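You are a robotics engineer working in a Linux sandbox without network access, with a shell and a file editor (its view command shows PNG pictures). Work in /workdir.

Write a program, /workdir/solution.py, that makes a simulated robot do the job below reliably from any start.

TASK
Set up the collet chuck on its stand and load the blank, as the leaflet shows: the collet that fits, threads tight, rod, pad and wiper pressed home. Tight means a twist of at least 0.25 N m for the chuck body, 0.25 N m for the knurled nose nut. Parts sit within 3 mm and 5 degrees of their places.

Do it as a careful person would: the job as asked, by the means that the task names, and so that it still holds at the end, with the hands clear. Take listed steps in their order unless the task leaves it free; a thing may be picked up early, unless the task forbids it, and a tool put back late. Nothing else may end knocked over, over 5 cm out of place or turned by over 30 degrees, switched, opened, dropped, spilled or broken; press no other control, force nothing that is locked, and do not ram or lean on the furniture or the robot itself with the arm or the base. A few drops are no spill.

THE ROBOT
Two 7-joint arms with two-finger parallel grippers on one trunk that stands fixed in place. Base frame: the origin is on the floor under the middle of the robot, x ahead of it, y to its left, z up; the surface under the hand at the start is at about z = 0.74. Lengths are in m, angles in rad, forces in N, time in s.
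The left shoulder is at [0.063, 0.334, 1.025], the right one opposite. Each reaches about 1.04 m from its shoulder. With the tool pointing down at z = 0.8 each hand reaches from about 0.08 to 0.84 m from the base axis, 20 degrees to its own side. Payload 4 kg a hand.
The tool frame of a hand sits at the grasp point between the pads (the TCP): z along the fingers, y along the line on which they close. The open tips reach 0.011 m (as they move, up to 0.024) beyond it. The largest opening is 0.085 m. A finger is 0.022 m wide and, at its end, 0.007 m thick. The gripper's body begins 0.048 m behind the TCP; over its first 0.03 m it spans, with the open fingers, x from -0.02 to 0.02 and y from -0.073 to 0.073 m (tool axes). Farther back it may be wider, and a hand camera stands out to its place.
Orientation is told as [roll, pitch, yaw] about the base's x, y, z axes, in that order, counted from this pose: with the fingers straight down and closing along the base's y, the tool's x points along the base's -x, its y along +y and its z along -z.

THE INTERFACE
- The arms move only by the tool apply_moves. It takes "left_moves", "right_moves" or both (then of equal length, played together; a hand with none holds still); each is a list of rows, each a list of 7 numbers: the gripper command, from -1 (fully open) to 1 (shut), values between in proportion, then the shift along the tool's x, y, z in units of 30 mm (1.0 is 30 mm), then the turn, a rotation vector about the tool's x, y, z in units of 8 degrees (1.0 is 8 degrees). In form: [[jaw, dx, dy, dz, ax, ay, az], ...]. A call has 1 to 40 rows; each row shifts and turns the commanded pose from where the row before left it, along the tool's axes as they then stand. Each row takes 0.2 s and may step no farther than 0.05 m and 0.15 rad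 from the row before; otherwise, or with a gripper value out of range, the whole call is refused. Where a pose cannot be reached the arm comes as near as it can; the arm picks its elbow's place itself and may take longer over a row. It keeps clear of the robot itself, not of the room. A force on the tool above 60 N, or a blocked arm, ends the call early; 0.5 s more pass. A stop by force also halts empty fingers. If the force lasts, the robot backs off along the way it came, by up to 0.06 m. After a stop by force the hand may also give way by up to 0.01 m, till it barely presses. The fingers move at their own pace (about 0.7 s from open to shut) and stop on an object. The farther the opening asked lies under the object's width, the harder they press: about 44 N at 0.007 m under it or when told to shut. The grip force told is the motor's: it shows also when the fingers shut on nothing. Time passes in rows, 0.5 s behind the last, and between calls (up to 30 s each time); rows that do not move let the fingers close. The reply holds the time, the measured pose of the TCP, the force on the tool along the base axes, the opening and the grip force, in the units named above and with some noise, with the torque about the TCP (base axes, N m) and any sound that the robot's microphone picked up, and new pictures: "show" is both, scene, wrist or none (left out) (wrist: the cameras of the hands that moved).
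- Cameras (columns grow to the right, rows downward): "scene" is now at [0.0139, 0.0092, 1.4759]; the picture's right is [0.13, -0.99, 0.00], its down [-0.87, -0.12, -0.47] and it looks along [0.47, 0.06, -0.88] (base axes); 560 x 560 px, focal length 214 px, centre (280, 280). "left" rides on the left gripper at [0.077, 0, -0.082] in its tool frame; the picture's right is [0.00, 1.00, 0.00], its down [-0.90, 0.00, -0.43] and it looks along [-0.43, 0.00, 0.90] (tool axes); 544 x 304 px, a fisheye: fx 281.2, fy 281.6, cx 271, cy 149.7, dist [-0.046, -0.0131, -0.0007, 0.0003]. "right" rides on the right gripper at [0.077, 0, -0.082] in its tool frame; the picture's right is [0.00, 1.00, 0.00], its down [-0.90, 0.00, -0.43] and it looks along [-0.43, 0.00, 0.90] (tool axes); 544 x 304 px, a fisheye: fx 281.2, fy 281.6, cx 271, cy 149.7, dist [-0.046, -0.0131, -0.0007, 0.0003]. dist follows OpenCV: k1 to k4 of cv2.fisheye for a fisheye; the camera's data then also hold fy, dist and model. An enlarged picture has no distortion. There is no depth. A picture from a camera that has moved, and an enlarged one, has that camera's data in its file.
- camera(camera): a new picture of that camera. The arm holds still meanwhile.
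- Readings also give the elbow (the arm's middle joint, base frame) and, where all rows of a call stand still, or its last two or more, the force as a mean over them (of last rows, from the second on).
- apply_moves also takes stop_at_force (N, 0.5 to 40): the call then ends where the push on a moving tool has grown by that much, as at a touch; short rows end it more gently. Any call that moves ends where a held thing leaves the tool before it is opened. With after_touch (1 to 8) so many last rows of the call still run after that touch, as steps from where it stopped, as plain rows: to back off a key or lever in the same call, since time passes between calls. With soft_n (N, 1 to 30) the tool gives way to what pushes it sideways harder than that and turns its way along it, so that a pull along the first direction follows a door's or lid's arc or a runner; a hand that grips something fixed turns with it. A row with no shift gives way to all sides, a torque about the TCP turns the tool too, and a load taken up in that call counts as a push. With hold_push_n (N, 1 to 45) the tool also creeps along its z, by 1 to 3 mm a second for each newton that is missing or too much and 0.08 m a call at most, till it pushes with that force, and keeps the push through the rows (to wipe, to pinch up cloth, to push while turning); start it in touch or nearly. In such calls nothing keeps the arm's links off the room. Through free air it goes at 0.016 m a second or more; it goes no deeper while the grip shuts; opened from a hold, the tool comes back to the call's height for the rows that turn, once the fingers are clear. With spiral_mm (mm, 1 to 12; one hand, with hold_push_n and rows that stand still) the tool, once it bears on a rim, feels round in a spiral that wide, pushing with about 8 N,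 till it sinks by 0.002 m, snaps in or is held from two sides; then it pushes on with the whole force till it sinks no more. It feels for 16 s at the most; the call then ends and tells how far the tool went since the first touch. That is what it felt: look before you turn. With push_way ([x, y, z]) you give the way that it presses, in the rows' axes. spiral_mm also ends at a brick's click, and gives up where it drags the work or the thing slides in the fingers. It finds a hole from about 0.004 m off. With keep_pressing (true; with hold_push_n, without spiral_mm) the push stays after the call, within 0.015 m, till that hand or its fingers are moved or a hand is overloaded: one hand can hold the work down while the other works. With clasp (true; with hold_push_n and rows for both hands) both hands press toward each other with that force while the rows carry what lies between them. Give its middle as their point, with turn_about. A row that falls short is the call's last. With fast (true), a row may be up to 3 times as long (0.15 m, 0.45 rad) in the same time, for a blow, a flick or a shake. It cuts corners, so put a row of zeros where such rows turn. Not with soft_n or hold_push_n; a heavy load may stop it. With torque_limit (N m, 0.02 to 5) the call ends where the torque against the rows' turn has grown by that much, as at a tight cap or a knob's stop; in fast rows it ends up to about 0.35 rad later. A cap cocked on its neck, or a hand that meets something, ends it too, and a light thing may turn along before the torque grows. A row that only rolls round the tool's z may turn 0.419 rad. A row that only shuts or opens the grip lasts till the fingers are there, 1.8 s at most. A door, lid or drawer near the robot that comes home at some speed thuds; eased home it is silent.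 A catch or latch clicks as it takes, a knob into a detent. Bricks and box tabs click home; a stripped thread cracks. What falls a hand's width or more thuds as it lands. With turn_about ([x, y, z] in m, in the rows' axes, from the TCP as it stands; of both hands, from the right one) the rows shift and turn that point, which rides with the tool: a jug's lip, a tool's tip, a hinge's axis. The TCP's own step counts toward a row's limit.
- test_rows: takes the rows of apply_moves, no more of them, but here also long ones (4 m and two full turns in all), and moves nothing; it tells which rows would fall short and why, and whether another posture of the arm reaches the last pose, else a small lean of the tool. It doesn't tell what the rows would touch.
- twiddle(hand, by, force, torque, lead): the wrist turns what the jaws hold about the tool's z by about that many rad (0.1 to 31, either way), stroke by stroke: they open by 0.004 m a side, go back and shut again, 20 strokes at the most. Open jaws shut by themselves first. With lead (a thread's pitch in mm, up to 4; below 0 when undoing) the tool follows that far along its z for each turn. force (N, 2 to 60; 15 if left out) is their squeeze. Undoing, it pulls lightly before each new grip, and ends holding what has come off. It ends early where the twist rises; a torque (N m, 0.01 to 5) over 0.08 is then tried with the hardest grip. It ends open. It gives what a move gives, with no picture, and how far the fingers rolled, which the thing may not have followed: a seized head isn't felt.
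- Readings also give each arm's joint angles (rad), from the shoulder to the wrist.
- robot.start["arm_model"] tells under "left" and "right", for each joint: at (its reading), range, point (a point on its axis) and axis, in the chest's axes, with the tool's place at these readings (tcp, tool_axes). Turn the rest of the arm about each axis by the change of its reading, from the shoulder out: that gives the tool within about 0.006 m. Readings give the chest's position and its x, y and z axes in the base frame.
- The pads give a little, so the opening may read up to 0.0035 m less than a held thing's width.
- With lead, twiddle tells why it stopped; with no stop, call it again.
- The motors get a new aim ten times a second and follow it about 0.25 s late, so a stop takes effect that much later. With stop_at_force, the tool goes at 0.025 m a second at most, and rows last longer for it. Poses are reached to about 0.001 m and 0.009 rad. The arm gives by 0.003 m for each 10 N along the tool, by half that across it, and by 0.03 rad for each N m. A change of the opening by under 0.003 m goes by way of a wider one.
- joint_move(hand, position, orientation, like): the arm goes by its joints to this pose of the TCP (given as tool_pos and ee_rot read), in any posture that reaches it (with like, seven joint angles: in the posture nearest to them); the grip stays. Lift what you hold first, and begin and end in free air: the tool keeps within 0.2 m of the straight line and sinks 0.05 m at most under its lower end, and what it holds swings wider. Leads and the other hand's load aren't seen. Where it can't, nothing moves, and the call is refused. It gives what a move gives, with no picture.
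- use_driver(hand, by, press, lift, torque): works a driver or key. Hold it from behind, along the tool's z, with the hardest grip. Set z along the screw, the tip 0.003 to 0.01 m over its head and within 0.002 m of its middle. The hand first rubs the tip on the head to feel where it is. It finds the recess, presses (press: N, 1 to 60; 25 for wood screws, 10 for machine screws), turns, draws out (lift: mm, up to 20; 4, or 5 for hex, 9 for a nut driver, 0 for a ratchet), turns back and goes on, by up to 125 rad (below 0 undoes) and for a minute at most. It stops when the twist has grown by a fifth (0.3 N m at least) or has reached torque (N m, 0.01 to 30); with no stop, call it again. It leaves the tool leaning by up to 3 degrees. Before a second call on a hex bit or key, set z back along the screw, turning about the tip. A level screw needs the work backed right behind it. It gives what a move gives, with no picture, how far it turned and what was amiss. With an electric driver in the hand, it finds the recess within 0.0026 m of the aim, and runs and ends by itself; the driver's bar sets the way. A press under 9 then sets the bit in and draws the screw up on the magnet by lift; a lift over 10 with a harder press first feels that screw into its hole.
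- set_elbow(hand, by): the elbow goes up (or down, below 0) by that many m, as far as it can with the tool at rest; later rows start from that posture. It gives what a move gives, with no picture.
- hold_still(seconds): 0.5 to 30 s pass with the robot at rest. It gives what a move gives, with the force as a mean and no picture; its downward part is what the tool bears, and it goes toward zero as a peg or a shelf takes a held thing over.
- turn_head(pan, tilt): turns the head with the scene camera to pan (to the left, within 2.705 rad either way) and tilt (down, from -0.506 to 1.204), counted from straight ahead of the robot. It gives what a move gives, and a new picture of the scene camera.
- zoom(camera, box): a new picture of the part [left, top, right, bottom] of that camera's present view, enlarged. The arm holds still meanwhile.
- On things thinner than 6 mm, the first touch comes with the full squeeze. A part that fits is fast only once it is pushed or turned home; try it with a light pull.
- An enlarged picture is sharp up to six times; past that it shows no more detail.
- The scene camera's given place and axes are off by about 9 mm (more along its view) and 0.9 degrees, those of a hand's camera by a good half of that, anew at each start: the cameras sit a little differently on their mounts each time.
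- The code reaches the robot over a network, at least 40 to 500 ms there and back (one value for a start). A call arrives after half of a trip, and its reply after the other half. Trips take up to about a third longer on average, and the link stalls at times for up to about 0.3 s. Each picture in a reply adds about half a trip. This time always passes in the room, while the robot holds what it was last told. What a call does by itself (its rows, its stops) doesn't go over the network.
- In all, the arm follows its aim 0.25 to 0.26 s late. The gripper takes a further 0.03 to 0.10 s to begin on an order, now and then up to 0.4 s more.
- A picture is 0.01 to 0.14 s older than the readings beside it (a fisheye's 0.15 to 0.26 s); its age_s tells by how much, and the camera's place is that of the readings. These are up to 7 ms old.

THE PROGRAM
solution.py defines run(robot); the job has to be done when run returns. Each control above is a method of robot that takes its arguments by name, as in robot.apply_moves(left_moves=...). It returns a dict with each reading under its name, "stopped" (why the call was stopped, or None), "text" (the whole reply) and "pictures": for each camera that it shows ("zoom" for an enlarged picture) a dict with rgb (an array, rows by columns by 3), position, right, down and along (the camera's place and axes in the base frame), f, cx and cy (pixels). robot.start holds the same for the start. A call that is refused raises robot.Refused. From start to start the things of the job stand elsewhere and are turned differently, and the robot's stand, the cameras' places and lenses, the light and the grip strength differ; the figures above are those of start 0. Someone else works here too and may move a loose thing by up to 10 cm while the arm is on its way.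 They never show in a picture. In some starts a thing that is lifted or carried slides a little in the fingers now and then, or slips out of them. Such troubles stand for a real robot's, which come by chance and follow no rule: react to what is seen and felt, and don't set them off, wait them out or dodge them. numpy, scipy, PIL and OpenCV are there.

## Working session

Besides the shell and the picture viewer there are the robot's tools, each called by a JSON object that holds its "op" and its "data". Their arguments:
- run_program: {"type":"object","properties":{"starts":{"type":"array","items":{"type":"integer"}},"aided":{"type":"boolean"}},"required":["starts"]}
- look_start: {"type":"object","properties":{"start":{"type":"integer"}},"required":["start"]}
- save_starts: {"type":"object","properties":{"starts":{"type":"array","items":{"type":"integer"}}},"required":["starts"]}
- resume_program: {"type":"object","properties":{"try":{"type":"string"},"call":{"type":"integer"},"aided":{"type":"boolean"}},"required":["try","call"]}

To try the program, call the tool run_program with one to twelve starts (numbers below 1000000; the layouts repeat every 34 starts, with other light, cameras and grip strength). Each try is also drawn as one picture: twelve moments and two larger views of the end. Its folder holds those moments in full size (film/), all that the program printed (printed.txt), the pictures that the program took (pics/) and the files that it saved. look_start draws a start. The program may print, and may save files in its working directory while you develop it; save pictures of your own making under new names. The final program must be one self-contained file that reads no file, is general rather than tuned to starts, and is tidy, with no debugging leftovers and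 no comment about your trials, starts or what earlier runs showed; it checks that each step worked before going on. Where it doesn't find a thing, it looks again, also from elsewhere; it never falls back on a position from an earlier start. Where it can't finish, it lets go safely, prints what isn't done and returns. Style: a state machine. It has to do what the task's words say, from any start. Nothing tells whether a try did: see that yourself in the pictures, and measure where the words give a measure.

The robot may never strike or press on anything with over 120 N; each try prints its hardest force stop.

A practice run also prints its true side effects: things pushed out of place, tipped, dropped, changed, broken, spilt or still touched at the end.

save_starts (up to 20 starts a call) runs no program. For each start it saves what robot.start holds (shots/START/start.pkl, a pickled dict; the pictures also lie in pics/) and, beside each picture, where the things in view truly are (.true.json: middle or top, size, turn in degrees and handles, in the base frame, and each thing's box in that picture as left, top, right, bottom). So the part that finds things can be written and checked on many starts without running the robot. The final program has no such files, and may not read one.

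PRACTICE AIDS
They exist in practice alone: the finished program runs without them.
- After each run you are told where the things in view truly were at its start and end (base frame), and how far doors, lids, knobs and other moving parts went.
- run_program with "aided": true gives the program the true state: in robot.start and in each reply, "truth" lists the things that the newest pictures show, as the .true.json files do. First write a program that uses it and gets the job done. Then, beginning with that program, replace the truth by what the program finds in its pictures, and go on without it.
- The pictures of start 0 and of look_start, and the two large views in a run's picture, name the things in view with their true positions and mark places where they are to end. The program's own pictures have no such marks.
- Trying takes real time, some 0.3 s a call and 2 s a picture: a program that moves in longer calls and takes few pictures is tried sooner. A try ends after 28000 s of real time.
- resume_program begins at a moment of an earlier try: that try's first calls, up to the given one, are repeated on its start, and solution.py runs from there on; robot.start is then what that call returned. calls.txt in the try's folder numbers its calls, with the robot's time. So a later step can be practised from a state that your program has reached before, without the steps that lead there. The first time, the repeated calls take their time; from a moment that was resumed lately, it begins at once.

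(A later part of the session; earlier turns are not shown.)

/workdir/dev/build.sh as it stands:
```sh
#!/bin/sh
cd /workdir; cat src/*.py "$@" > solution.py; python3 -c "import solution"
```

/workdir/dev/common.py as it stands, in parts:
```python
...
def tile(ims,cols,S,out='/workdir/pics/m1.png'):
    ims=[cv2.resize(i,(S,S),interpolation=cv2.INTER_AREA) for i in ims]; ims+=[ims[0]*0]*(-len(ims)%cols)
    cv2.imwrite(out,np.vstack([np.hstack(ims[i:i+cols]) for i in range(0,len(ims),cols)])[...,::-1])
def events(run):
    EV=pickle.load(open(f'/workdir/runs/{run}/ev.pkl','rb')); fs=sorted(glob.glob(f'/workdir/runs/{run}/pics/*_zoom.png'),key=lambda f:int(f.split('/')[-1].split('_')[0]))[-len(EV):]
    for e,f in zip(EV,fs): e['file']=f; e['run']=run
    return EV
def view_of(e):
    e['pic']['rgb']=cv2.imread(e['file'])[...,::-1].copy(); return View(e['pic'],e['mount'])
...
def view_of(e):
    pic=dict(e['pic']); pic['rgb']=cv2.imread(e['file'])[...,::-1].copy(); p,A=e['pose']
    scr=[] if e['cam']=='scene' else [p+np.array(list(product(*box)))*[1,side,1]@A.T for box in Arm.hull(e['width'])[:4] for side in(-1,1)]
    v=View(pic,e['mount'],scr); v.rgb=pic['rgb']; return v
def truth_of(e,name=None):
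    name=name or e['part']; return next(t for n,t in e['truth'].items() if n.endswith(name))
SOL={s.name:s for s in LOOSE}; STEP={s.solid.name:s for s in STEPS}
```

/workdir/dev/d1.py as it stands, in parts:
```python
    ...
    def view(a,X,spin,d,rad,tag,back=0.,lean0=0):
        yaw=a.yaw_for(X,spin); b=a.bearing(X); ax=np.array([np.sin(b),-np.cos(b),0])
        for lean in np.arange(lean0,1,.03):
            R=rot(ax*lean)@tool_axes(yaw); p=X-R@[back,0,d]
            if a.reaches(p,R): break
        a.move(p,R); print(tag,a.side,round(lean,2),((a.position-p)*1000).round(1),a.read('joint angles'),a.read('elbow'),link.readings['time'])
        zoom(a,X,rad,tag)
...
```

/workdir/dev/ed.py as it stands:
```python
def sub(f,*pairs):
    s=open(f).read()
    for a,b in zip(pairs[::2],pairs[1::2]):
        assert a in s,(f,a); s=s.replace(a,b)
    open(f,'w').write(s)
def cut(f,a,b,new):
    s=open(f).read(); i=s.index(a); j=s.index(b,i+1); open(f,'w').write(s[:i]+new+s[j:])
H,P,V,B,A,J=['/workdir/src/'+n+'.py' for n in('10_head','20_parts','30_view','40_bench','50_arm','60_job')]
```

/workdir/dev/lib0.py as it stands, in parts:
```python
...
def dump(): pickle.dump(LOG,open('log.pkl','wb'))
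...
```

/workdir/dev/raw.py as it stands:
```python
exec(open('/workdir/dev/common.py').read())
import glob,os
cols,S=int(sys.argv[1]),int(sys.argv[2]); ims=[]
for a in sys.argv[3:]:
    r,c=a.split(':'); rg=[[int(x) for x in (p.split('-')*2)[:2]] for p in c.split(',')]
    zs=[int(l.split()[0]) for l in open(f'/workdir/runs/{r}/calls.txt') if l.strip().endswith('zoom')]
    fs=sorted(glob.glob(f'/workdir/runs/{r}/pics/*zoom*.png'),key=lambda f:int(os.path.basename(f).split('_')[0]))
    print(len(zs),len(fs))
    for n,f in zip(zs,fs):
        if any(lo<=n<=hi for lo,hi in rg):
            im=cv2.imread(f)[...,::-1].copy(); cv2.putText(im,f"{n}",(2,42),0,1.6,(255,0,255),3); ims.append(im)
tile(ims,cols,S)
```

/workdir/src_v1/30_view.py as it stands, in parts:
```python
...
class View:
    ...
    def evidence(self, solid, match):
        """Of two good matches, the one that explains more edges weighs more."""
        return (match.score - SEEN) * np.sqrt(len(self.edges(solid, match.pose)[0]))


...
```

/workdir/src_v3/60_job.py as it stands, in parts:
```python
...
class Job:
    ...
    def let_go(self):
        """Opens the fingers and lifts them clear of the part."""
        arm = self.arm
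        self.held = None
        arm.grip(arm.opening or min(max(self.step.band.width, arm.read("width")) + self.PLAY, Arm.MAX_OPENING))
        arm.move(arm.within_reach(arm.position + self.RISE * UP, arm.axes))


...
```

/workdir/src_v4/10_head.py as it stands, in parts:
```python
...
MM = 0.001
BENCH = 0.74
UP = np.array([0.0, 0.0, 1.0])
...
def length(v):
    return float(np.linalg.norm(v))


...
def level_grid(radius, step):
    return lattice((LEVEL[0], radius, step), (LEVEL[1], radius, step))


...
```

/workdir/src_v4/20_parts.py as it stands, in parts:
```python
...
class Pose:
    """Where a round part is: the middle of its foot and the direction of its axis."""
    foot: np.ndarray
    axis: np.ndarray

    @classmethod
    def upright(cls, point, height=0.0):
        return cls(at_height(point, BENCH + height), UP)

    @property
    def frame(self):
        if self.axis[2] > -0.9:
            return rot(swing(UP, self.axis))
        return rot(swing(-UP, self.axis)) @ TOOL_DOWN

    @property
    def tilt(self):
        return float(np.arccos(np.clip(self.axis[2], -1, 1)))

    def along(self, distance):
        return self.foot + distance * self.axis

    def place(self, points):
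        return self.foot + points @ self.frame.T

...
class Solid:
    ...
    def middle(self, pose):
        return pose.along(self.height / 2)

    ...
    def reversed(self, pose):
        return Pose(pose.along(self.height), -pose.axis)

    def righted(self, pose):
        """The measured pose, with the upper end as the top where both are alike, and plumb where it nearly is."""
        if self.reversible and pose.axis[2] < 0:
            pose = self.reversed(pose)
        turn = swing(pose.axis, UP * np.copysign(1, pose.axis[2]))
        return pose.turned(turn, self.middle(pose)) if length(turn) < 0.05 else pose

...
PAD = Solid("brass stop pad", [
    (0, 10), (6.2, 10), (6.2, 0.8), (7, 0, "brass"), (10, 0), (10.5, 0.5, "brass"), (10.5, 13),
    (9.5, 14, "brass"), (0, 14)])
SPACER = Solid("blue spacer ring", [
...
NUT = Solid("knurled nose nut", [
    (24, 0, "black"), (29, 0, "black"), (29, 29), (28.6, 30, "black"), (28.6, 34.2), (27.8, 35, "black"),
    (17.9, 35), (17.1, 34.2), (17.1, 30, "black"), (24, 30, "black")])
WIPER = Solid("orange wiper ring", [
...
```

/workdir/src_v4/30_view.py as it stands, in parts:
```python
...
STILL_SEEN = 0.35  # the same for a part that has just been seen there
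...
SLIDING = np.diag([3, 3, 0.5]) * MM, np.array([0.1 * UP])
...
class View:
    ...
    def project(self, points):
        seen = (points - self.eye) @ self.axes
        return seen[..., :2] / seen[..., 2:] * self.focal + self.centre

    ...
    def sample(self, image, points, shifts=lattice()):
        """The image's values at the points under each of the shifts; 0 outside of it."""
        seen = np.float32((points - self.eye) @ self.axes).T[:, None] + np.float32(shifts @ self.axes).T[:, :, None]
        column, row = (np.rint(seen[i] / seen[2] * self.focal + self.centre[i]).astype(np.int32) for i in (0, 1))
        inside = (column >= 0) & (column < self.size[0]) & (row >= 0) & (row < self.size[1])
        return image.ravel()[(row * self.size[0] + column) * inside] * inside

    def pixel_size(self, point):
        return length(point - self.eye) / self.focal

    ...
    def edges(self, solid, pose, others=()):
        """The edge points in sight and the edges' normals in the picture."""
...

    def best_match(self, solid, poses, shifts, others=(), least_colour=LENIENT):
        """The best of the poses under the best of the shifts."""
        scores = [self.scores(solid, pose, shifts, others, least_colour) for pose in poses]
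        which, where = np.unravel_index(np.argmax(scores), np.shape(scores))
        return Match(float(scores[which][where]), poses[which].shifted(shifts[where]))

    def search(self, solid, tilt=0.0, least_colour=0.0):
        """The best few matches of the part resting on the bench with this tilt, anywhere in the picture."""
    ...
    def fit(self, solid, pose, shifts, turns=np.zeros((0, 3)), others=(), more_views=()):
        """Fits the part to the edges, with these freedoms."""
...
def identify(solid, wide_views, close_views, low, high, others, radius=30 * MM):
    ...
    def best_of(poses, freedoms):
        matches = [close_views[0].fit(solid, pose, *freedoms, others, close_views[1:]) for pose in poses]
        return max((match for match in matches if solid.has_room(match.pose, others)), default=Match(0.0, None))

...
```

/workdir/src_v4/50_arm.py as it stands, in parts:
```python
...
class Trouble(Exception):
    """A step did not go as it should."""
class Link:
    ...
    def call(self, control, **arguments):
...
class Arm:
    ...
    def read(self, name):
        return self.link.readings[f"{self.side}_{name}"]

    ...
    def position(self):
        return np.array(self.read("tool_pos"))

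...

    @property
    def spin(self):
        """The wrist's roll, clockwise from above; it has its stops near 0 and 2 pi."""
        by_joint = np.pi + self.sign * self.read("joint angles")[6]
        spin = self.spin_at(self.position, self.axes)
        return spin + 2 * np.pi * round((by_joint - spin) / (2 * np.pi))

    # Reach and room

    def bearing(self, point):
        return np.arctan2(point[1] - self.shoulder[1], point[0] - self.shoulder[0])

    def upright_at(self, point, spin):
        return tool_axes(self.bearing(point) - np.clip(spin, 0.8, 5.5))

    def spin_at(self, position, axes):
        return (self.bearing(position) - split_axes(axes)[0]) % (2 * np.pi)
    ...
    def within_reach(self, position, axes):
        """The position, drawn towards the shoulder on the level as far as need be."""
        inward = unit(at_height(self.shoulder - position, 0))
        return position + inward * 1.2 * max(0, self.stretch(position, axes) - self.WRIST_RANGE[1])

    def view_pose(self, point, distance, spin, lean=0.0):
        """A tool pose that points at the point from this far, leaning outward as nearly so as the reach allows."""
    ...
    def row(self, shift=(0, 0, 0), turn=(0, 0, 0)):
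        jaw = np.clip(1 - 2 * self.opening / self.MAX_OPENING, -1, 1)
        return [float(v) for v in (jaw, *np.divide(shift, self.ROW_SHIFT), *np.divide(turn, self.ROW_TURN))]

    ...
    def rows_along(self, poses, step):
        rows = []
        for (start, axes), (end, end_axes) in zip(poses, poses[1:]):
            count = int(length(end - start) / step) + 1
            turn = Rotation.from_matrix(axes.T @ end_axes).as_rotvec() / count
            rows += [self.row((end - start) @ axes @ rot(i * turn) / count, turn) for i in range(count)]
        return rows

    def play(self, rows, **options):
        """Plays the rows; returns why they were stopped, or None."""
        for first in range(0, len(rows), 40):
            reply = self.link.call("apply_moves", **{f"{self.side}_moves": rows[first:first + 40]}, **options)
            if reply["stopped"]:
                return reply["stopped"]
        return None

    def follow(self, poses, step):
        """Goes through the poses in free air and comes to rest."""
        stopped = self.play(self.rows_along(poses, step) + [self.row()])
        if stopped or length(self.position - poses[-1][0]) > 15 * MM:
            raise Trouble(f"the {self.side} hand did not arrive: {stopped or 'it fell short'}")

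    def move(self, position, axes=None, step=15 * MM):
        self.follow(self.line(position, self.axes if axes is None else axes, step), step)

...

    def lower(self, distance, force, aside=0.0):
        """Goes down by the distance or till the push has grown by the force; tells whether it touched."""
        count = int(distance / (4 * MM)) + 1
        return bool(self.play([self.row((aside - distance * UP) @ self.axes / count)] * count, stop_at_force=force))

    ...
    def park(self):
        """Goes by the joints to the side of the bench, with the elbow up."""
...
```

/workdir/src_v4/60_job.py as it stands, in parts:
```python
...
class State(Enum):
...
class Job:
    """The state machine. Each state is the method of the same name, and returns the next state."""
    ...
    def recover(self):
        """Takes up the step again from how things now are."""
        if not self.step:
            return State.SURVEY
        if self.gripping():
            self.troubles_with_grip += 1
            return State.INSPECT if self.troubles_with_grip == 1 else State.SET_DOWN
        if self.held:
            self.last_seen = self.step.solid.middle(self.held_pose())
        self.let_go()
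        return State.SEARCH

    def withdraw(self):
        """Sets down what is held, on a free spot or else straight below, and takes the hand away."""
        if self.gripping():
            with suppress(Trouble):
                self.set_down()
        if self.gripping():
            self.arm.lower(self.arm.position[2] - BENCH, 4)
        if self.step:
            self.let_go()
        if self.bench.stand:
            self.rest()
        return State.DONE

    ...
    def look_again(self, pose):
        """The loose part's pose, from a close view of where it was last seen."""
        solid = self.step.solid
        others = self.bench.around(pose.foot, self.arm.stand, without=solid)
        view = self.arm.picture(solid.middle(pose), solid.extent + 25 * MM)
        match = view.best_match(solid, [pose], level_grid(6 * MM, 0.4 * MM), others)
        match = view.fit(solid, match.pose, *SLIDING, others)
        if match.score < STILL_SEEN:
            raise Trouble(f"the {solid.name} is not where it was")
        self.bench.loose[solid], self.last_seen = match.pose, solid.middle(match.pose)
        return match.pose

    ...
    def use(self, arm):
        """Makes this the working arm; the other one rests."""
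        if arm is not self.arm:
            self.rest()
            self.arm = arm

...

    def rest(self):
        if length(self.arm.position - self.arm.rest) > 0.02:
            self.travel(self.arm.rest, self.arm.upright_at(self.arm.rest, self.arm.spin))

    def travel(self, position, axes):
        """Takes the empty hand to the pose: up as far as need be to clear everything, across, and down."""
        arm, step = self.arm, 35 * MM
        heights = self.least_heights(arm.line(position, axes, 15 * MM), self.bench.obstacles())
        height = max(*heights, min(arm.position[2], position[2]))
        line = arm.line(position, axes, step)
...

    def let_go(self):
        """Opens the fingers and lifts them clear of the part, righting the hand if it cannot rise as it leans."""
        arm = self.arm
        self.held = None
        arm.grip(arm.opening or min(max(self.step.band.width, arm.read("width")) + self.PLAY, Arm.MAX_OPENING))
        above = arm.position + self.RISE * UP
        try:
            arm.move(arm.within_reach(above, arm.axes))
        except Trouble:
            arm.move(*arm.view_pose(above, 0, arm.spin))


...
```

View /workdir/pics/m1.png

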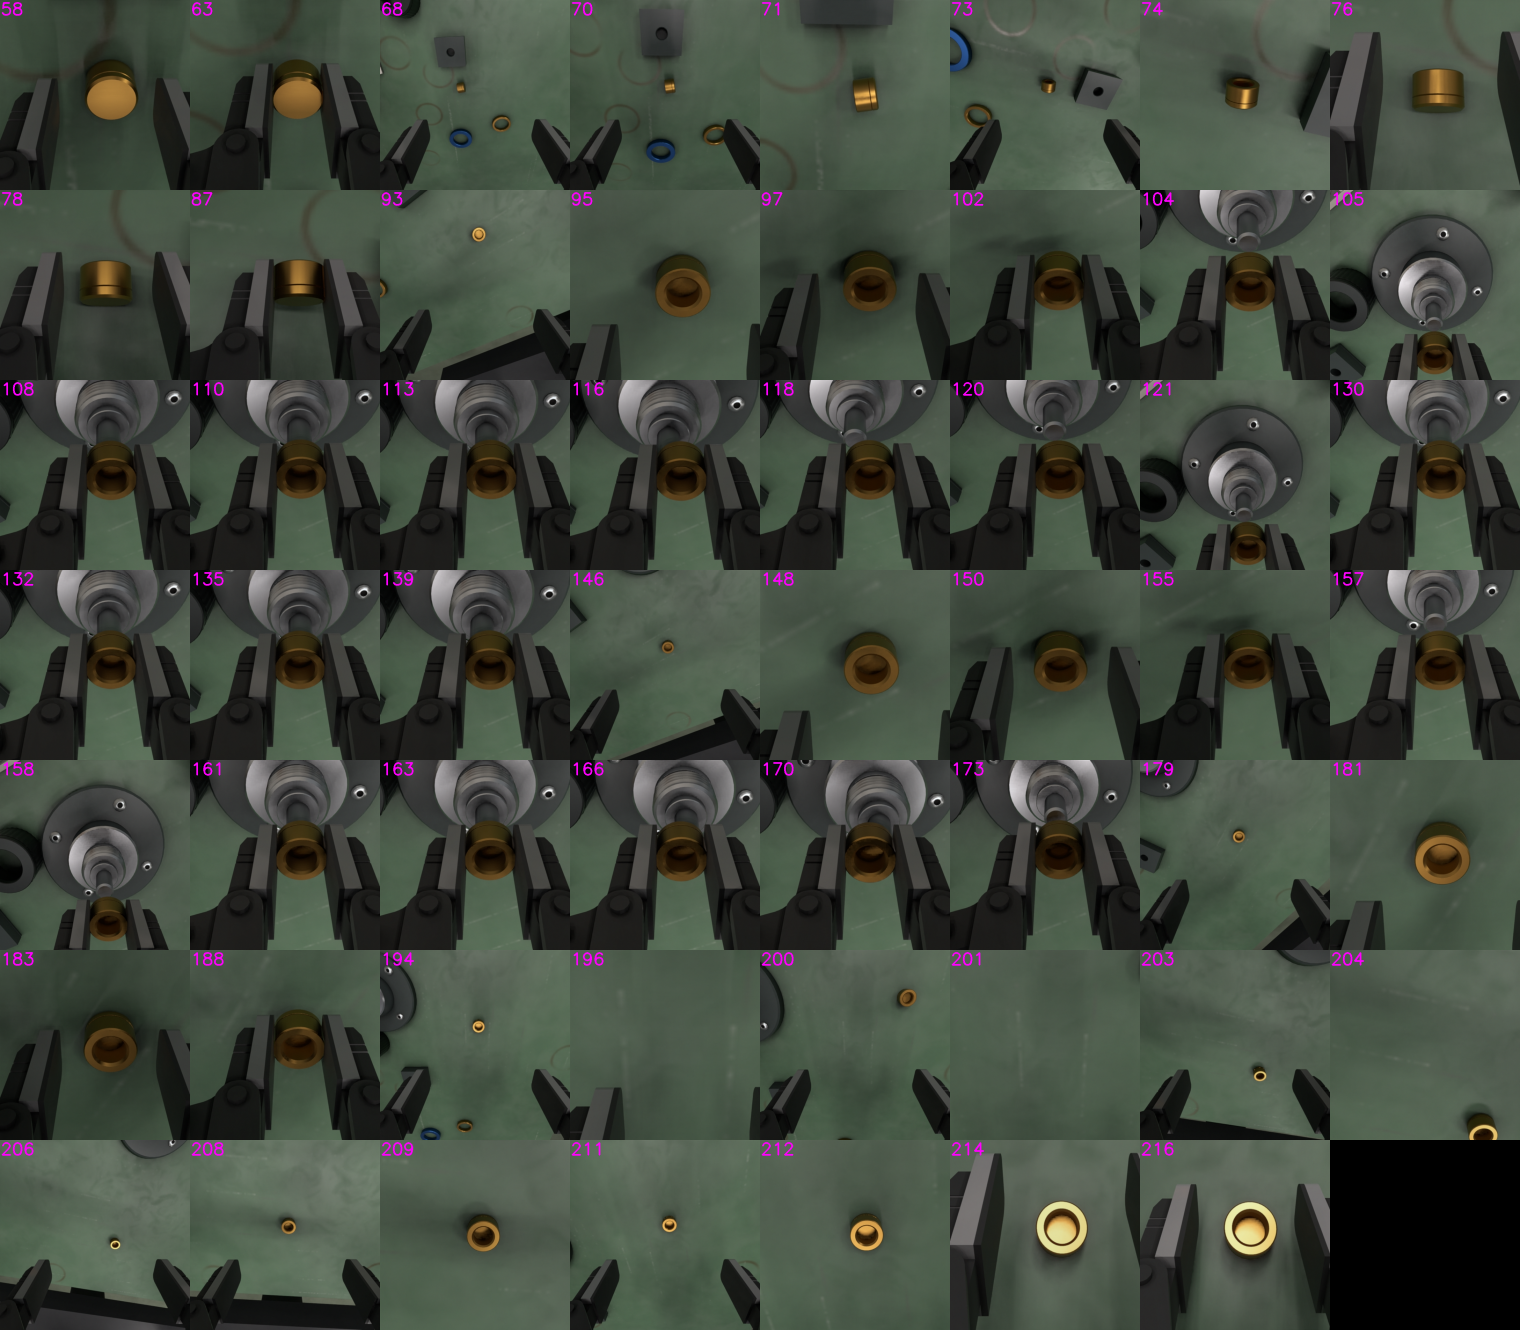

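```bash
cd /workdir && OMP_NUM_THREADS=1 python3 dev/raw.py 8 190 024_start26:217-312,531-552; sed -n '230,285p' runs/024_start26/calls.txt | awk '{printf "%s:%s:%s ",$1,$2,substr($4,1,1)}'; echo; sed -n '636,650p' runs/024_start26/calls.txt | awk '{printf "%s:%s:%s ",$1,$2,substr($4,1,1)}'
```

```text
225 225
230:499.6:z 231:500.0:z 232:507.5:a 233:514.9:a 234:515.1:z 235:516.9:a 236:517.1:z 237:518.4:a 238:519.5:a 239:520.5:a 240:521.8:a 241:523.2:a 242:523.4:z 243:531.5:a 244:533.0:a 245:534.0:a 246:535.6:a 247:539.0:a 248:539.2:z 249:539.4:z 250:543.5:a 251:543.6:z 252:544.0:z 253:549.0:a 254:549.2:z 255:550.3:a 256:551.2:a 257:552.8:a 258:554.7:a 259:554.9:z 260:555.1:z 261:559.2:a 262:559.3:z 263:559.6:z 264:564.7:a 265:564.8:z 266:566.6:a 267:566.7:z 268:568.1:a 269:569.2:a 270:570.2:a 271:571.3:a 272:572.4:a 273:573.6:a 274:573.8:z 275:585.2:a 276:587.0:a 277:588.3:a 278:590.0:a 279:595.1:a 280:595.3:z 281:600.0:a 282:600.2:z 283:601.9:a 284:602.1:z 285:603.6:a 
636:1549.4:z 637:1558.4:a 638:1558.5:z 639:1564.0:a 640:1564.2:z 641:1564.4:z 642:1569.2:a 643:1569.3:z 644:1569.6:z 645:1591.9:a 646:1596.2:a 647:1597.0:a 648:1598.1:a 649:1599.1:a 650:1600.0:a 
```

View /workdir/pics/m1.png

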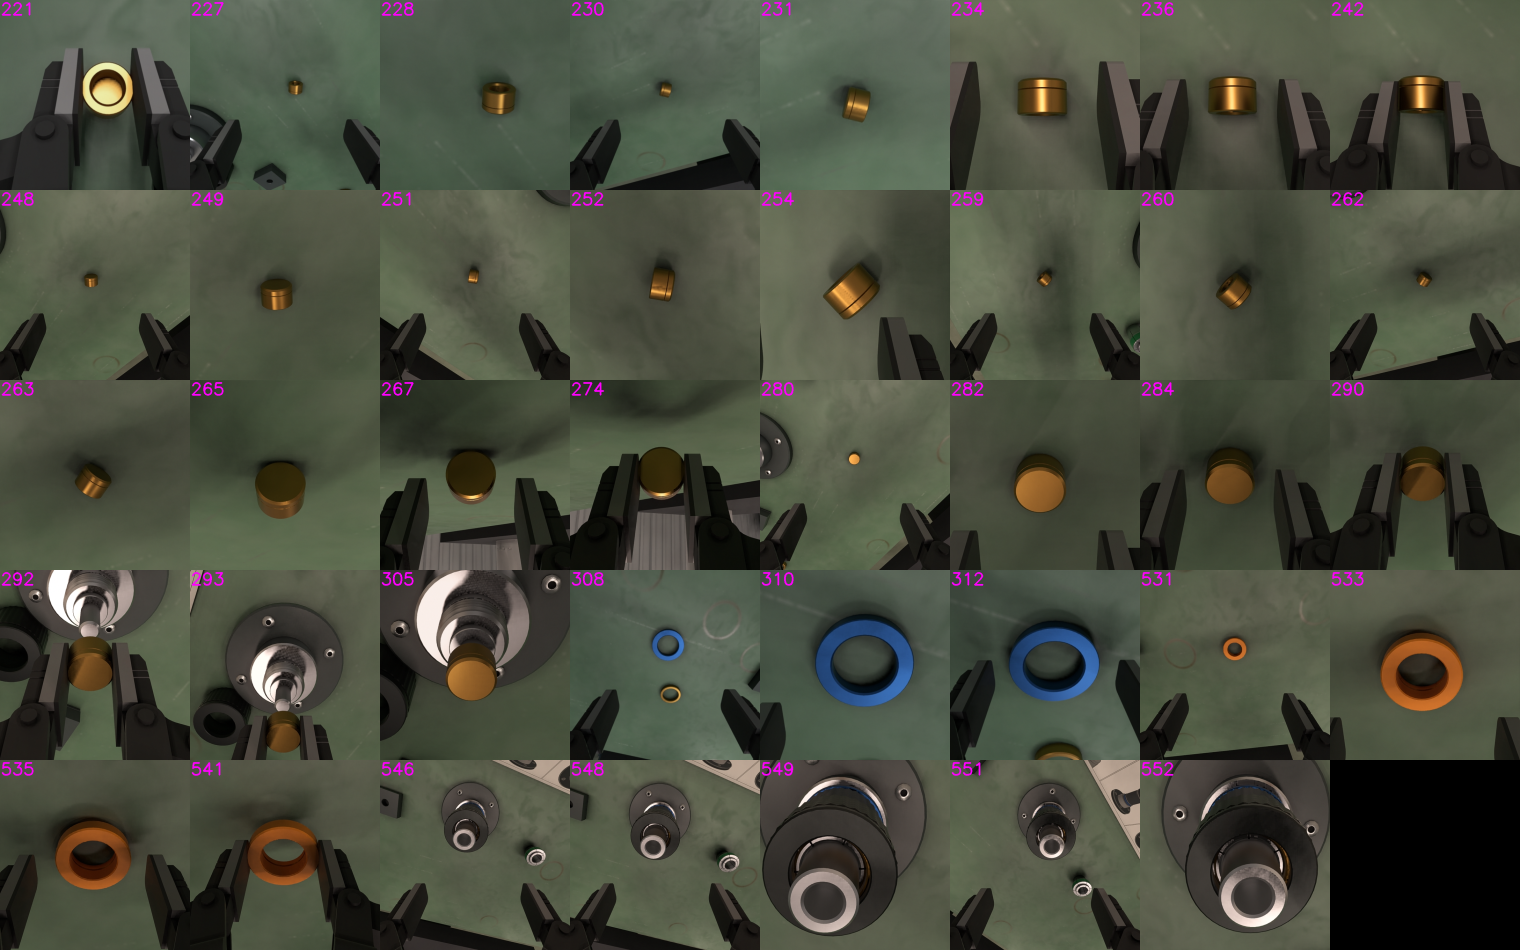

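```bash
cd /workdir && cat > dev/stuck.py <<'EOF'


def run(robot):
    def show(r): print([l for l in r['text'].split('\n') if not l.startswith(('left','chest','head','right_mom','right_con','right_wid','right_fin'))])
    show(robot.start); print(robot.start['arm_model']['right']['range'])
    robot.start['pictures']={c:robot.camera(camera=c)['pictures'][c] for c in ('left','right')}
    job=Job(robot); a=job.arms[1]
    for f in (lambda: job.link.call('set_elbow',hand='right',by=0.4), a.park):
        try: f(); show(job.link.readings)
        except Trouble as t: print(t)
EOF
dev/build.sh dev/stuck.py
```

```text
(no output)
```

{"op": "resume_program", "data": {"try": "024_start26", "call": 646}}

```text
start 26: the program ran to its end; ended at 1608 s after 4 calls; force stops 0; side effects: ck wiper on the floor; picture: runs/025_start26/film.png
truly, at the start (base frame, m): blue spacer ring middle [0.612, 0.39, 0.745], turned 19.0 degrees; red band collet middle [0.677, -0.118, 0.761], turned -78.0 degrees; slim sleeve blank middle [0.722, -0.277, 0.775], turned 8.0 degrees; bronze thrust ring middle [0.513, 0.348, 0.744], turned 117.0 degrees; stop rod middle [0.575, 0.095, 0.762], turned 101.0 degrees; brass stop pad middle [0.612, 0.253, 0.747], turned 150.0 degrees; chuck body middle [0.821, 0.282, 0.771], turned -179.0 degrees; knurled nose nut middle [0.68, 0.095, 0.758], turned 114.0 degrees; orange wiper ring middle [0.572, -0.352, 0.747], turned 64.0 degrees; green band collet middle [0.61, -0.16, 0.761], turned -90.0 degrees; stop rod holder middle [0.61, 0.18, 0.749], turned -90.0 degrees
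truly, at the end (base frame, m): slim sleeve blank middle [0.645, 0.011, 0.871], turned 33.0 degrees; chuck body middle [0.645, 0.01, 0.821], turned 147.0 degrees; knurled nose nut middle [0.645, 0.01, 0.861], turned 89.0 degrees
['time: 1596.2', 'right_tool_pos: [0.5224, -0.2828, 0.9178]', 'right_ee_rot: [0.004, -0.004, -2.028]', 'right_joint angles: [-0.489, 1.459, -2.058, 1.621, -1.719, -2.053, 3.06]', 'right_elbow: [0.422, -0.5404, 1.0747]', 'right hand out of reach, approached as far as the arm can: row 16 (row 16: joint 6, 7 at its end (1 is at the shoulder); short by 0.021 m and 0.087 rad)', "right joints allow a turn about the tool's z of: [6.283, 0.0]"]
[[-3.05433, 3.05433], [-2.19911, 2.19911], [-3.05433, 3.05433], [0.03491, 2.53073], [-3.05433, 3.05433], [-2.04204, 2.04204], [-3.05433, 3.05433]]
['time: 1597.5', 'right_tool_pos: [0.5224, -0.2831, 0.9181]', 'right_ee_rot: [0.005, -0.004, -2.028]', 'right_joint angles: [-0.489, 1.457, -2.058, 1.621, -1.719, -2.051, 3.058]', 'right_elbow: [0.4206, -0.5389, 1.0783]', 'right hand out of reach, approached as far as the arm can: row 1']
['time: 1608.0', 'right_tool_pos: [0.3298, -0.5803, 1.04]', 'right_ee_rot: [0.0, 0.005, -1.703]', 'right_joint angles: [-0.768, 0.162, -0.016, 1.702, -0.002, 1.281, 2.19]', 'right_elbow: [0.1057, -0.3843, 1.4401]']
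```

```bash
cd /workdir && OMP_NUM_THREADS=1 python3 dev/raw.py 3 500 024_start26:71,74,76,78,234,254
```

```text
225 225
```

View /workdir/pics/m1.png

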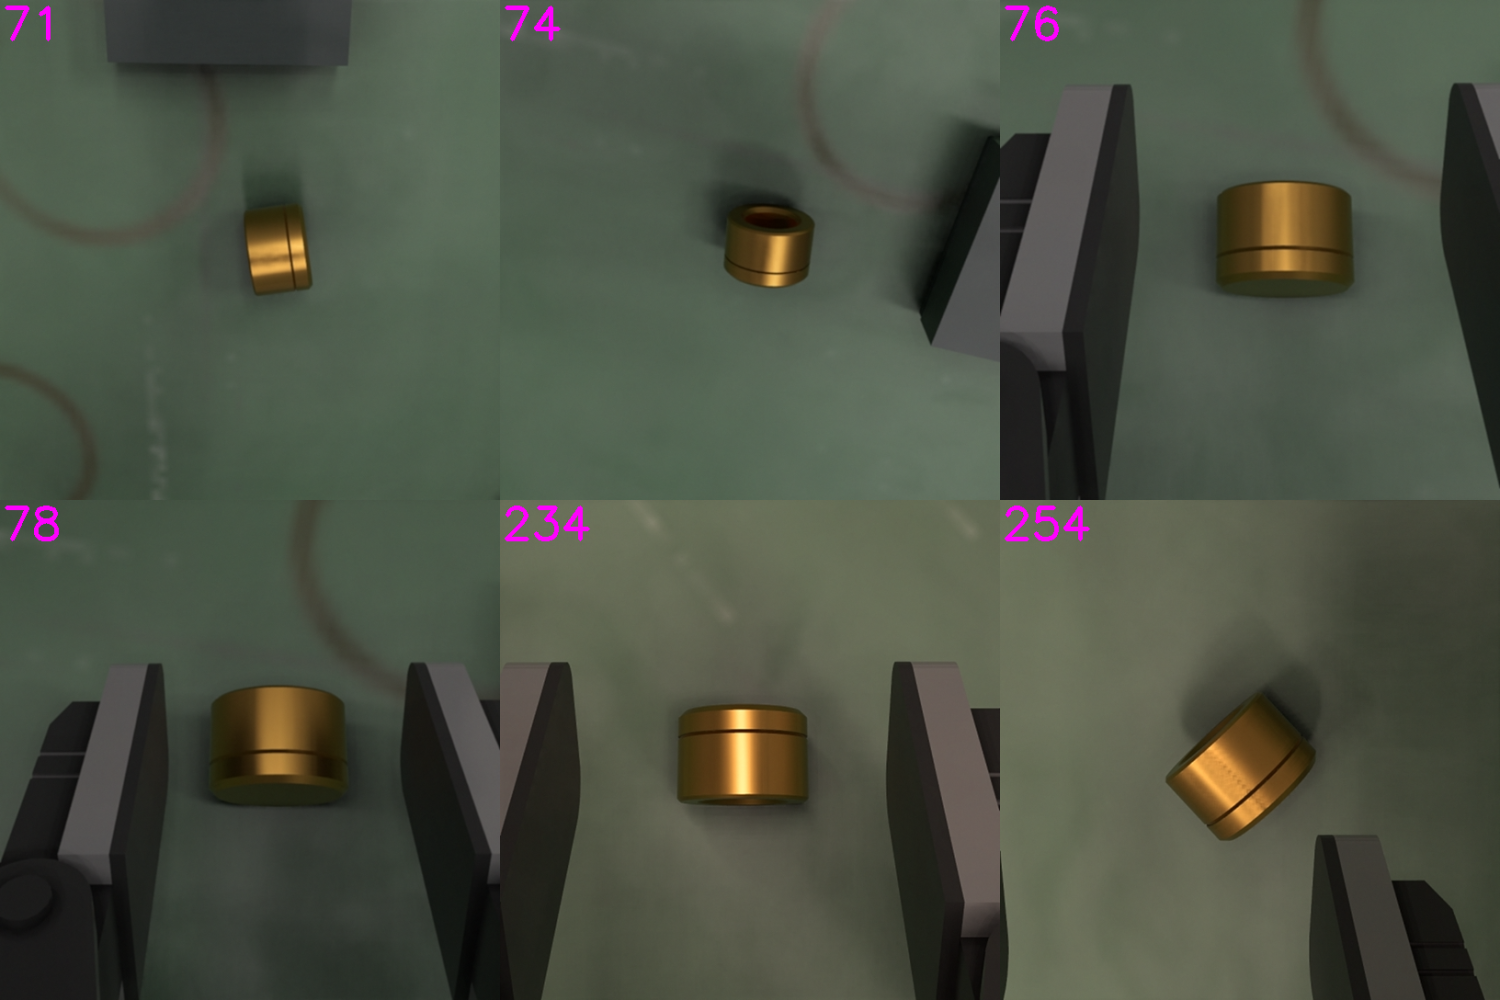

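```bash
cd /workdir && cat > /tmp/e3.py <<'EOF'
exec(open('/workdir/dev/ed.py').read())
sub(P,'''(10, 0), (10.5, 0.5, "brass"), (10.5, 13),
    (9.5, 14, "brass"), (0, 14)])''','''(10, 0), (10.5, 0.5, "brass"), (10.5, 9.5), (10, 10),
    (10.5, 10, "brass"), (10.5, 13), (9.5, 14, "brass"), (0, 14)])''')
sub(V,'''    def best_match(self''','''    def evidence(self, solid, pose, others=()):
        """The number of the part's edge points that the picture shows, less a fine for those that it lacks."""
        points, normals = self.edges(solid, pose, others)
        agreement = (self.sample(self.grain, points) * (normals[:, 0] - 1j * normals[:, 1]) ** 2).real
        return float((agreement - STILL_SEEN).sum())

    def best_match(self''')
EOF
python3 /tmp/e3.py && cat > dev/t10.py <<'EOF'
exec(open('/workdir/dev/common.py').read())
from multiprocessing import Pool
cv2.setNumThreads(1)
def one(e):
    so=SOL[e['part']]; v=view_of(e); p=Pose(*e['loose'][so.name])
    m=v.fit(so,v.best_match(so,[p],level_grid(6*MM,.4*MM)).pose,*SLIDING)
    r=v.fit(so,v.best_match(so,[so.reversed(m.pose)],level_grid(3*MM,.4*MM)).pose,*SLIDING)
    return so.name,e['run'],e['n'],round(np.degrees(p.tilt)),truth_of(e)['tilt'],m.score,r.score,v.evidence(so,m.pose),v.evidence(so,r.pose),v.evidence(so,so.reversed(m.pose))
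if __name__=='__main__':
    E=[e for d in sorted(glob.glob('/workdir/runs/015*')+glob.glob('/workdir/runs/02[12]*')) for e in events(d.split('/')[-1]) if e['state']=='pick' and not SOL[e['part']].reversible]
    with Pool(2) as p: out=p.map(one,E,4)
    pickle.dump(out,open('/tmp/t10.pkl','wb'))
    from collections import defaultdict
    G=defaultdict(list)
    for o in out:
        if o[5]>.3: G[o[0],int(round(o[3]/90))].append(o)
    for k,g in sorted(G.items()):
        g.sort(key=lambda o:o[7]-o[8]); d=np.array([o[7]-o[8] for o in g]); s=np.array([o[5]-o[6] for o in g])
        print(k,len(g),'evid min %.1f med %.1f | score diff min %.2f med %.2f | score min %.2f'%(d.min(),np.median(d),s.min(),np.median(s),min(o[5] for o in g)),[(o[1][:3]+o[1][-3:],o[2],o[3],o[4],round(o[7]-o[8],1)) for o in g[:3]])
EOF
OMP_NUM_THREADS=1 timeout 570 python3 dev/t10.py
```

```text
('brass stop pad', 0) 67 evid min 28.5 med 65.4 | score diff min 0.24 med 0.35 | score min 0.60 [('021t71', 55, 0, 0, 28.5), ('021t68', 65, 0, 0, 40.8), ('021t79', 60, 0, 0, 43.6)]
('brass stop pad', 1) 4 evid min 74.6 med 85.5 | score diff min 0.45 med 0.48 | score min 0.83 [('015t37', 215, 90, 90, 74.6), ('015t37', 217, 90, 90, 82.1), ('015t39', 199, 90, 90, 88.9)]
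('brass stop pad', 2) 6 evid min 85.7 med 105.6 | score diff min 0.22 med 0.28 | score min 0.68 [('022t54', 264, 180, 180, 85.7), ('015t39', 178, 180, 180, 99.1), ('015t39', 176, 180, 180, 102.4)]
('chuck body', 0) 52 evid min 96.0 med 131.5 | score diff min 0.28 med 0.38 | score min 0.59 [('015t44', 337, 0, 0, 96.0), ('021t79', 152, 0, 0, 104.6), ('022t48', 210, 0, 0, 107.1)]
('chuck body', 1) 8 evid min 52.4 med 83.1 | score diff min 0.19 med 0.29 | score min 0.55 [('015t44', 321, 90, 0, 52.4), ('015t44', 319, 90, 0, 56.8), ('015t44', 298, 90, 0, 79.1)]
('knurled nose nut', 0) 54 evid min 168.7 med 196.6 | score diff min 0.34 med 0.43 | score min 0.71 [('021t79', 291, 0, 0, 168.7), ('021t72', 243, 0, 0, 173.0), ('021t68', 255, 0, 0, 176.9)]
('knurled nose nut', 1) 4 evid min 48.2 med 133.3 | score diff min 0.16 med 0.35 | score min 0.77 [('015t39', 705, 90, 90, 48.2), ('015t39', 703, 90, 90, 66.1), ('022t55', 487, 90, 90, 200.5)]
('knurled nose nut', 2) 4 evid min -0.1 med 19.6 | score diff min 0.06 med 0.14 | score min 0.55 [('022t55', 467, 180, 180, -0.1), ('015t39', 685, 180, 180, 16.5), ('022t55', 465, 180, 180, 22.6)]
('orange wiper ring', 0) 58 evid min 92.9 med 110.1 | score diff min 0.32 med 0.37 | score min 0.82 [('022t54', 664, 0, 0, 92.9), ('022t49', 415, 0, 0, 93.5), ('015t39', 757, 0, 0, 97.2)]
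('orange wiper ring', 1) 22 evid min 12.1 med 72.7 | score diff min 0.05 med 0.24 | score min 0.65 [('015t44', 677, 90, 90, 12.1), ('015t44', 719, 90, 90, 15.2), ('015t44', 765, 90, 90, 17.2)]
('orange wiper ring', 2) 7 evid min 11.2 med 17.2 | score diff min 0.02 med 0.05 | score min 0.56 [('022t54', 711, 180, 180, 11.2), ('022t49', 377, 180, 180, 11.7), ('022t48', 506, 180, 180, 12.4)]
('red band collet', 0) 57 evid min 94.6 med 147.1 | score diff min 0.12 med 0.26 | score min 0.61 [('022t55', 235, 0, 0, 94.6), ('022t52', 313, 5, 0, 95.7), ('022t52', 315, 5, 0, 105.9)]
('red band collet', 1) 4 evid min 116.0 med 121.8 | score diff min 0.14 med 0.15 | score min 0.63 [('022t54', 469, 76, 76, 116.0), ('015t37', 435, 76, 76, 116.6), ('015t37', 433, 76, 76, 126.9)]
('red band collet', 2) 4 evid min -17.0 med 6.0 | score diff min 0.21 med 0.29 | score min 0.76 [('022t54', 448, 180, 180, -17.0), ('022t54', 450, 180, 180, -10.9), ('022t54', 426, 180, 180, 22.8)]
('stop rod', 0) 82 evid min 26.4 med 89.1 | score diff min 0.09 med 0.26 | score min 0.47 [('021t74', 33, 0, 0, 26.4), ('021t74', 35, 0, 0, 40.1), ('022t52', 107, 0, 0, 68.5)]
('stop rod', 1) 52 evid min 64.3 med 94.8 | score diff min 0.18 med 0.36 | score min 0.59 [('022t52', 69, 103, 103, 64.3), ('022t48', 59, 103, 103, 74.8), ('022t52', 94, 103, 103, 75.9)]
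```

```bash
cd /workdir && python3 - <<'EOF'
exec(open('/workdir/dev/ed.py').read())
cut(V,'    def evidence(','    def best_match(','')
EOF
cat > dev/t11.py <<'EOF'
exec(open('/workdir/dev/common.py').read())
ims=[];im2=[]
for a in sys.argv[1:]:
    r,n=a.split(':'); e=next(e for e in events(r) if e['n']==int(n)); so=SOL[e['part']]; v=view_of(e); p=Pose(*e['loose'][so.name])
    m=v.fit(so,v.best_match(so,[p],level_grid(6*MM,.4*MM)).pose,*SLIDING)
    rr=v.fit(so,v.best_match(so,[so.reversed(m.pose)],level_grid(3*MM,.4*MM)).pose,*SLIDING)
    print(a,round(m.score,2),round(rr.score,2))
    c=v.project(so.middle(m.pose)); h=int(so.extent*1.15/v.pixel_size(so.middle(m.pose))); x,y=np.maximum(np.int32(c)-h,0)
    im=cv2.resize(np.uint8(255*(v.rgb[y:y+2*h,x:x+2*h]/255.)**.6),(500,500),interpolation=cv2.INTER_CUBIC); ims.append(im.copy())
    for u in v.project(v.edges(so,m.pose)[0]): cv2.circle(im,tuple(np.rint((u-[x,y]+.5)*250/h).astype(int)),1,(0,255,255),-1)
    im2.append(im)
tile(ims+im2,len(ims),400)
EOF
OMP_NUM_THREADS=1 python3 dev/t11.py 022_start54:711 022_start49:377 015_start44:677 022_start55:467
```

```text
022_start54:711 0.9 0.87
022_start49:377 0.89 0.86
015_start44:677 0.68 0.63
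022_start55:467 0.55 0.49
```

View /workdir/pics/m1.png

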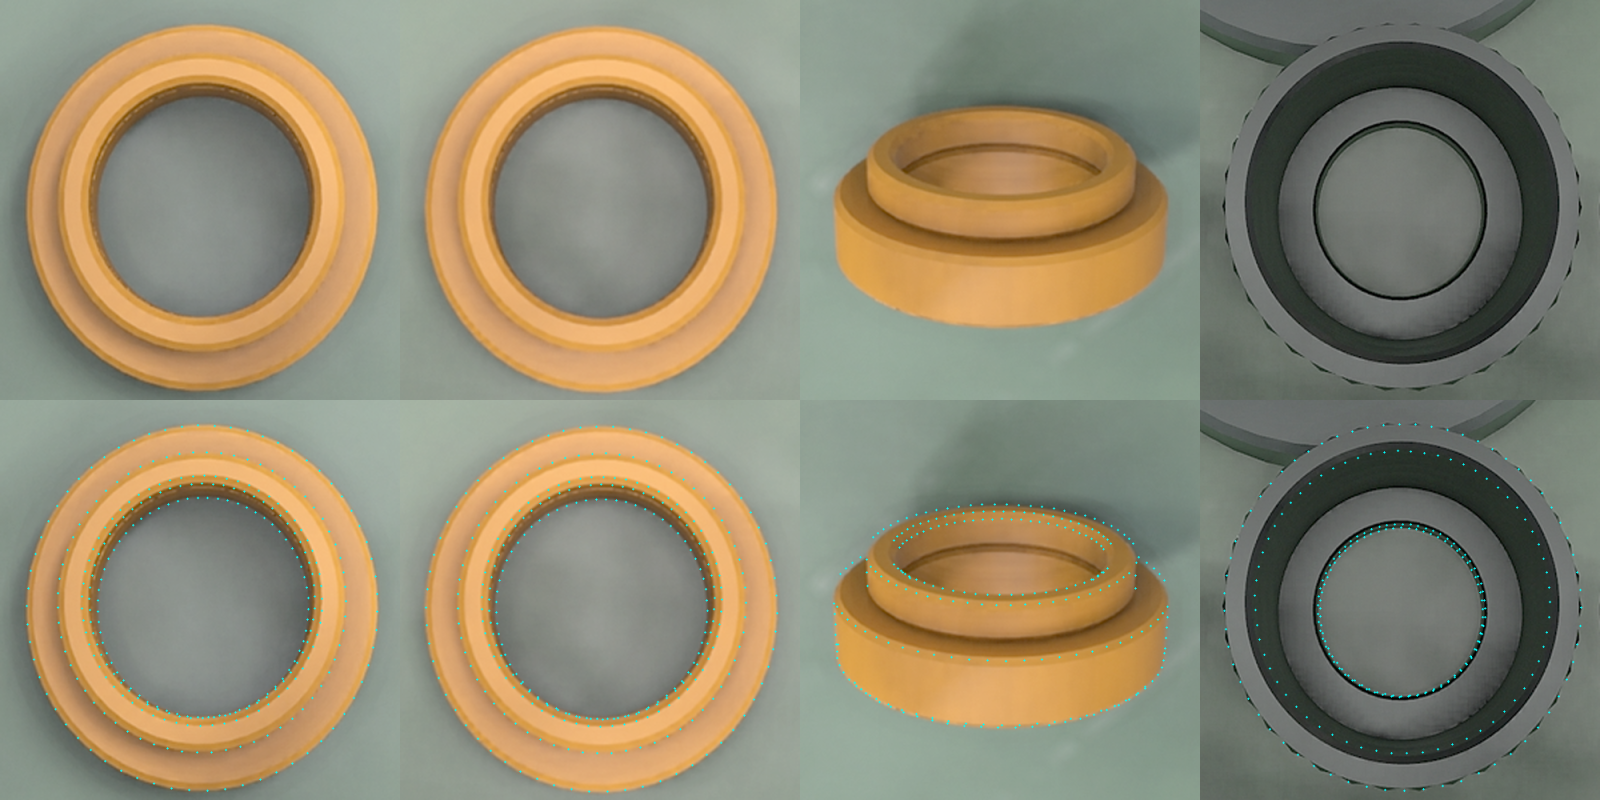

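```bash
cd /workdir && cat > /tmp/e4.py <<'EOF'
exec(open('/workdir/dev/ed.py').read())
sub(P,'''    (24, 0, "black"), (29, 0, "black"), (29, 29), (28.6, 30, "black"), (28.6, 34.2), (27.8, 35, "black"),
    (17.9, 35), (17.1, 34.2), (17.1, 30, "black"), (24, 30, "black")])''','''    (25.3, 0, "black"), (29, 0, "black"), (29, 29), (28.6, 30, "black"), (28.6, 34.2), (27.8, 35, "black"),
    (17.9, 35), (17.1, 34.2), (17.1, 30.8), (17.9, 30, "black"), (24.5, 30, "black")])''')
sub(V,'''        matches = [close_views[0].fit(solid, pose, *freedoms, others, close_views[1:]) for pose in poses]
''','''        matches = [close_views[0].fit(solid, way, *freedoms, others, close_views[1:])
                   for pose in poses for way in solid.ways_round(pose)]
''')
sub(P,'''    def righted(self''','''    def ways_round(self, pose):
        """The pose, and the reversed one where that is not the same."""
        return [pose] if self.reversible else [pose, self.reversed(pose)]

    def righted(self''')
sub(J,'''        match = view.best_match(solid, [pose], level_grid(6 * MM, 0.4 * MM), others)
        match = view.fit(solid, match.pose, *SLIDING, others)
        if match.score < STILL_SEEN:
            raise Trouble(f"the {solid.name} is not where it was")
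''','''        shifts = level_grid(6 * MM, 0.4 * MM)
        match, *rivals = (view.fit(solid, view.best_match(solid, [way], shifts, others).pose, *SLIDING, others)
                          for way in solid.ways_round(pose))
        if match.score < STILL_SEEN:
            raise Trouble(f"the {solid.name} is not where it was")
        if any(rival.score > match.score + 0.05 for rival in rivals):
            raise Trouble(f"the {solid.name} is the other way round")
''')
EOF
python3 /tmp/e4.py; python3 - <<'EOF'
import re,glob,numpy as np
n=0
for f in sorted(glob.glob('/workdir/runs/01[56]*/log.txt')+glob.glob('/workdir/runs/02[12]*/log.txt')):
    bad=[]
    for l in open(f):
        m=re.search(r'#(\d+) .* ([lr]) \w+ .*lean ([\d.]+).* J \[(.*)\]',l)
        if m:
            j=np.array(m[4].split(),float); n+=1
            if min(j[1],j[5])<0 or max(abs(j[2]),abs(j[4]))>1.5: bad.append((m[1],m[2],m[3],m[4]))
    if bad: print(f[14:26],len(bad),bad[:4])
print(n)
EOF
```

```text
015_start37/ 1 [('365', 'l', '0.871', '-0.9  1.1 -0.8  2.3  0.1 -0.6  1. ')]
016_start15/ 3 [('81', 'l', '0.893', '-0.7  1.1 -0.9  2.3  0.1 -0.5  1.1'), ('99', 'l', '0.798', ' 1.8  1.6  1.7  1.8 -0.9  1.2 -1.1'), ('108', 'l', '0.714', ' 0.8  1.6  1.6  1.6 -1.   1.3 -1.1')]
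016_start16/ 1 [('368', 'r', '0.801', ' 0.   1.  -0.9  2.3 -0.4 -0.7  1.1')]
016_start20/ 1 [('205', 'r', '0.569', '-0.1  0.7 -0.9  2.3 -1.  -0.2  1.6')]
022_start49/ 1 [('376', 'l', '0.801', ' 1.6  0.9  0.9  2.4 -0.2 -0.4 -0.9')]
022_start54/ 1 [('447', 'r', '0.996', ' 1.6  0.9  0.5  2.4 -0.9 -0.7 -0.3')]
022_start55/ 1 [('464', 'l', '0.805', ' 1.6  1.   1.   2.2  0.7 -0.1 -2. ')]
1984
```

```bash
cd /workdir && cat > /tmp/e5.py <<'EOF'
exec(open('/workdir/dev/ed.py').read())
sub(A,'''    # Reach and room
''','''    @property
    def contorted(self):
        """Whether the arm has left its usual posture, with the elbow up and the wrist bent downward."""
        _, shoulder, upper_arm_roll, _, forearm_roll, wrist, _ = self.read("joint angles")
        return min(shoulder, wrist) < 0 or max(abs(upper_arm_roll), abs(forearm_roll)) > np.pi / 2

    # Reach and room
''','''        """Goes through the poses in free air and comes to rest."""
        stopped = self.play(self.rows_along(poses, step) + [self.row()])
        if stopped or length(self.position - poses[-1][0]) > 15 * MM:
            raise Trouble(f"the {self.side} hand did not arrive: {stopped or 'it fell short'}")
''','''        """Goes through the poses in free air and comes to rest; where it falls short, it goes back the way it came."""
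        stopped = self.play(self.rows_along(poses, step) + [self.row()])
        if stopped:
            raise Trouble(stopped)
        if length(self.position - poses[-1][0]) > 15 * MM:
            last = np.argmin([length(place - self.position) + 0.1 * length(axes - self.axes) for place, axes in poses])
            self.play(self.rows_along([(self.position, self.axes), *poses[last::-1]], step) + [self.row()])
            raise Trouble(f"the {self.side} hand fell short")
''','''    def lower(self''','''    def rise(self, distance):
        """Goes up by the distance, righting the hand if it cannot rise as it leans."""
        above = self.position + distance * UP
        try:
            self.move(self.within_reach(above, self.axes))
        except Trouble:
            self.move(*self.view_pose(above, 0, self.spin))

    def lower(self''')
sub(J,'''        """Opens the fingers and lifts them clear of the part, righting the hand if it cannot rise as it leans."""''',
'''        """Opens the fingers and lifts them clear of the part."""''',
'''        above = arm.position + self.RISE * UP
        try:
            arm.move(arm.within_reach(above, arm.axes))
        except Trouble:
            arm.move(*arm.view_pose(above, 0, arm.spin))
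''','''        arm.rise(self.RISE)
''',
'''        """Makes this the working arm; the other one rests."""
        if arm is not self.arm:
''','''        """Makes this the working arm, in its usual posture; the other one rests."""
        if arm is not self.arm or arm.contorted:
''',
'''    def rest(self):
        if length(self.arm.position - self.arm.rest) > 0.02:
            self.travel(self.arm.rest, self.arm.upright_at(self.arm.rest, self.arm.spin))
''','''    def rest(self):
        """Takes the empty hand to the side of the bench; a contorted arm goes there by its joints, from high up."""
        arm = self.arm
        if arm.contorted:
            arm.rise(arm.rest[2] - arm.position[2])
            arm.park()
        elif length(arm.position - arm.rest) > 0.02:
            self.travel(arm.rest, arm.upright_at(arm.rest, arm.spin))
''',
'''            self.troubles_with_grip += 1
            return State.INSPECT if self.troubles_with_grip == 1 else State.SET_DOWN
''','''            self.troubles_with_grip += 1
            if self.troubles_with_grip <= 3:
                return State.INSPECT if self.troubles_with_grip == 1 else State.SET_DOWN
            self.lower_in_place()
''',
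'''            self.arm.lower(self.arm.position[2] - BENCH, 4)
''','''            self.lower_in_place()
''',
'''    def let_go(self):''','''    def lower_in_place(self):
        """Lowers the held part till it rests on whatever is below."""
        self.arm.lower(self.arm.position[2] - BENCH, 4)

    def let_go(self):''')
EOF
python3 /tmp/e5.py; cat > dev/res.py <<'EOF'


_run=run
def run(robot):
    global STEPS
    STEPS=STEPS[:2]
    robot.start['pictures']={c:robot.camera(camera=c)['pictures'][c] for c in ('left','right','scene')}
    j=Job(robot)
    for a in j.arms:
        a.opening=a.read('width'); a.rise(1.04-a.position[2])
    robot.start.update({k:v for k,v in j.link.readings.items() if k!='pictures'})
    _run(robot)
EOF
dev/build.sh dev/logger.py dev/res.py
```

```text
(no output)
```

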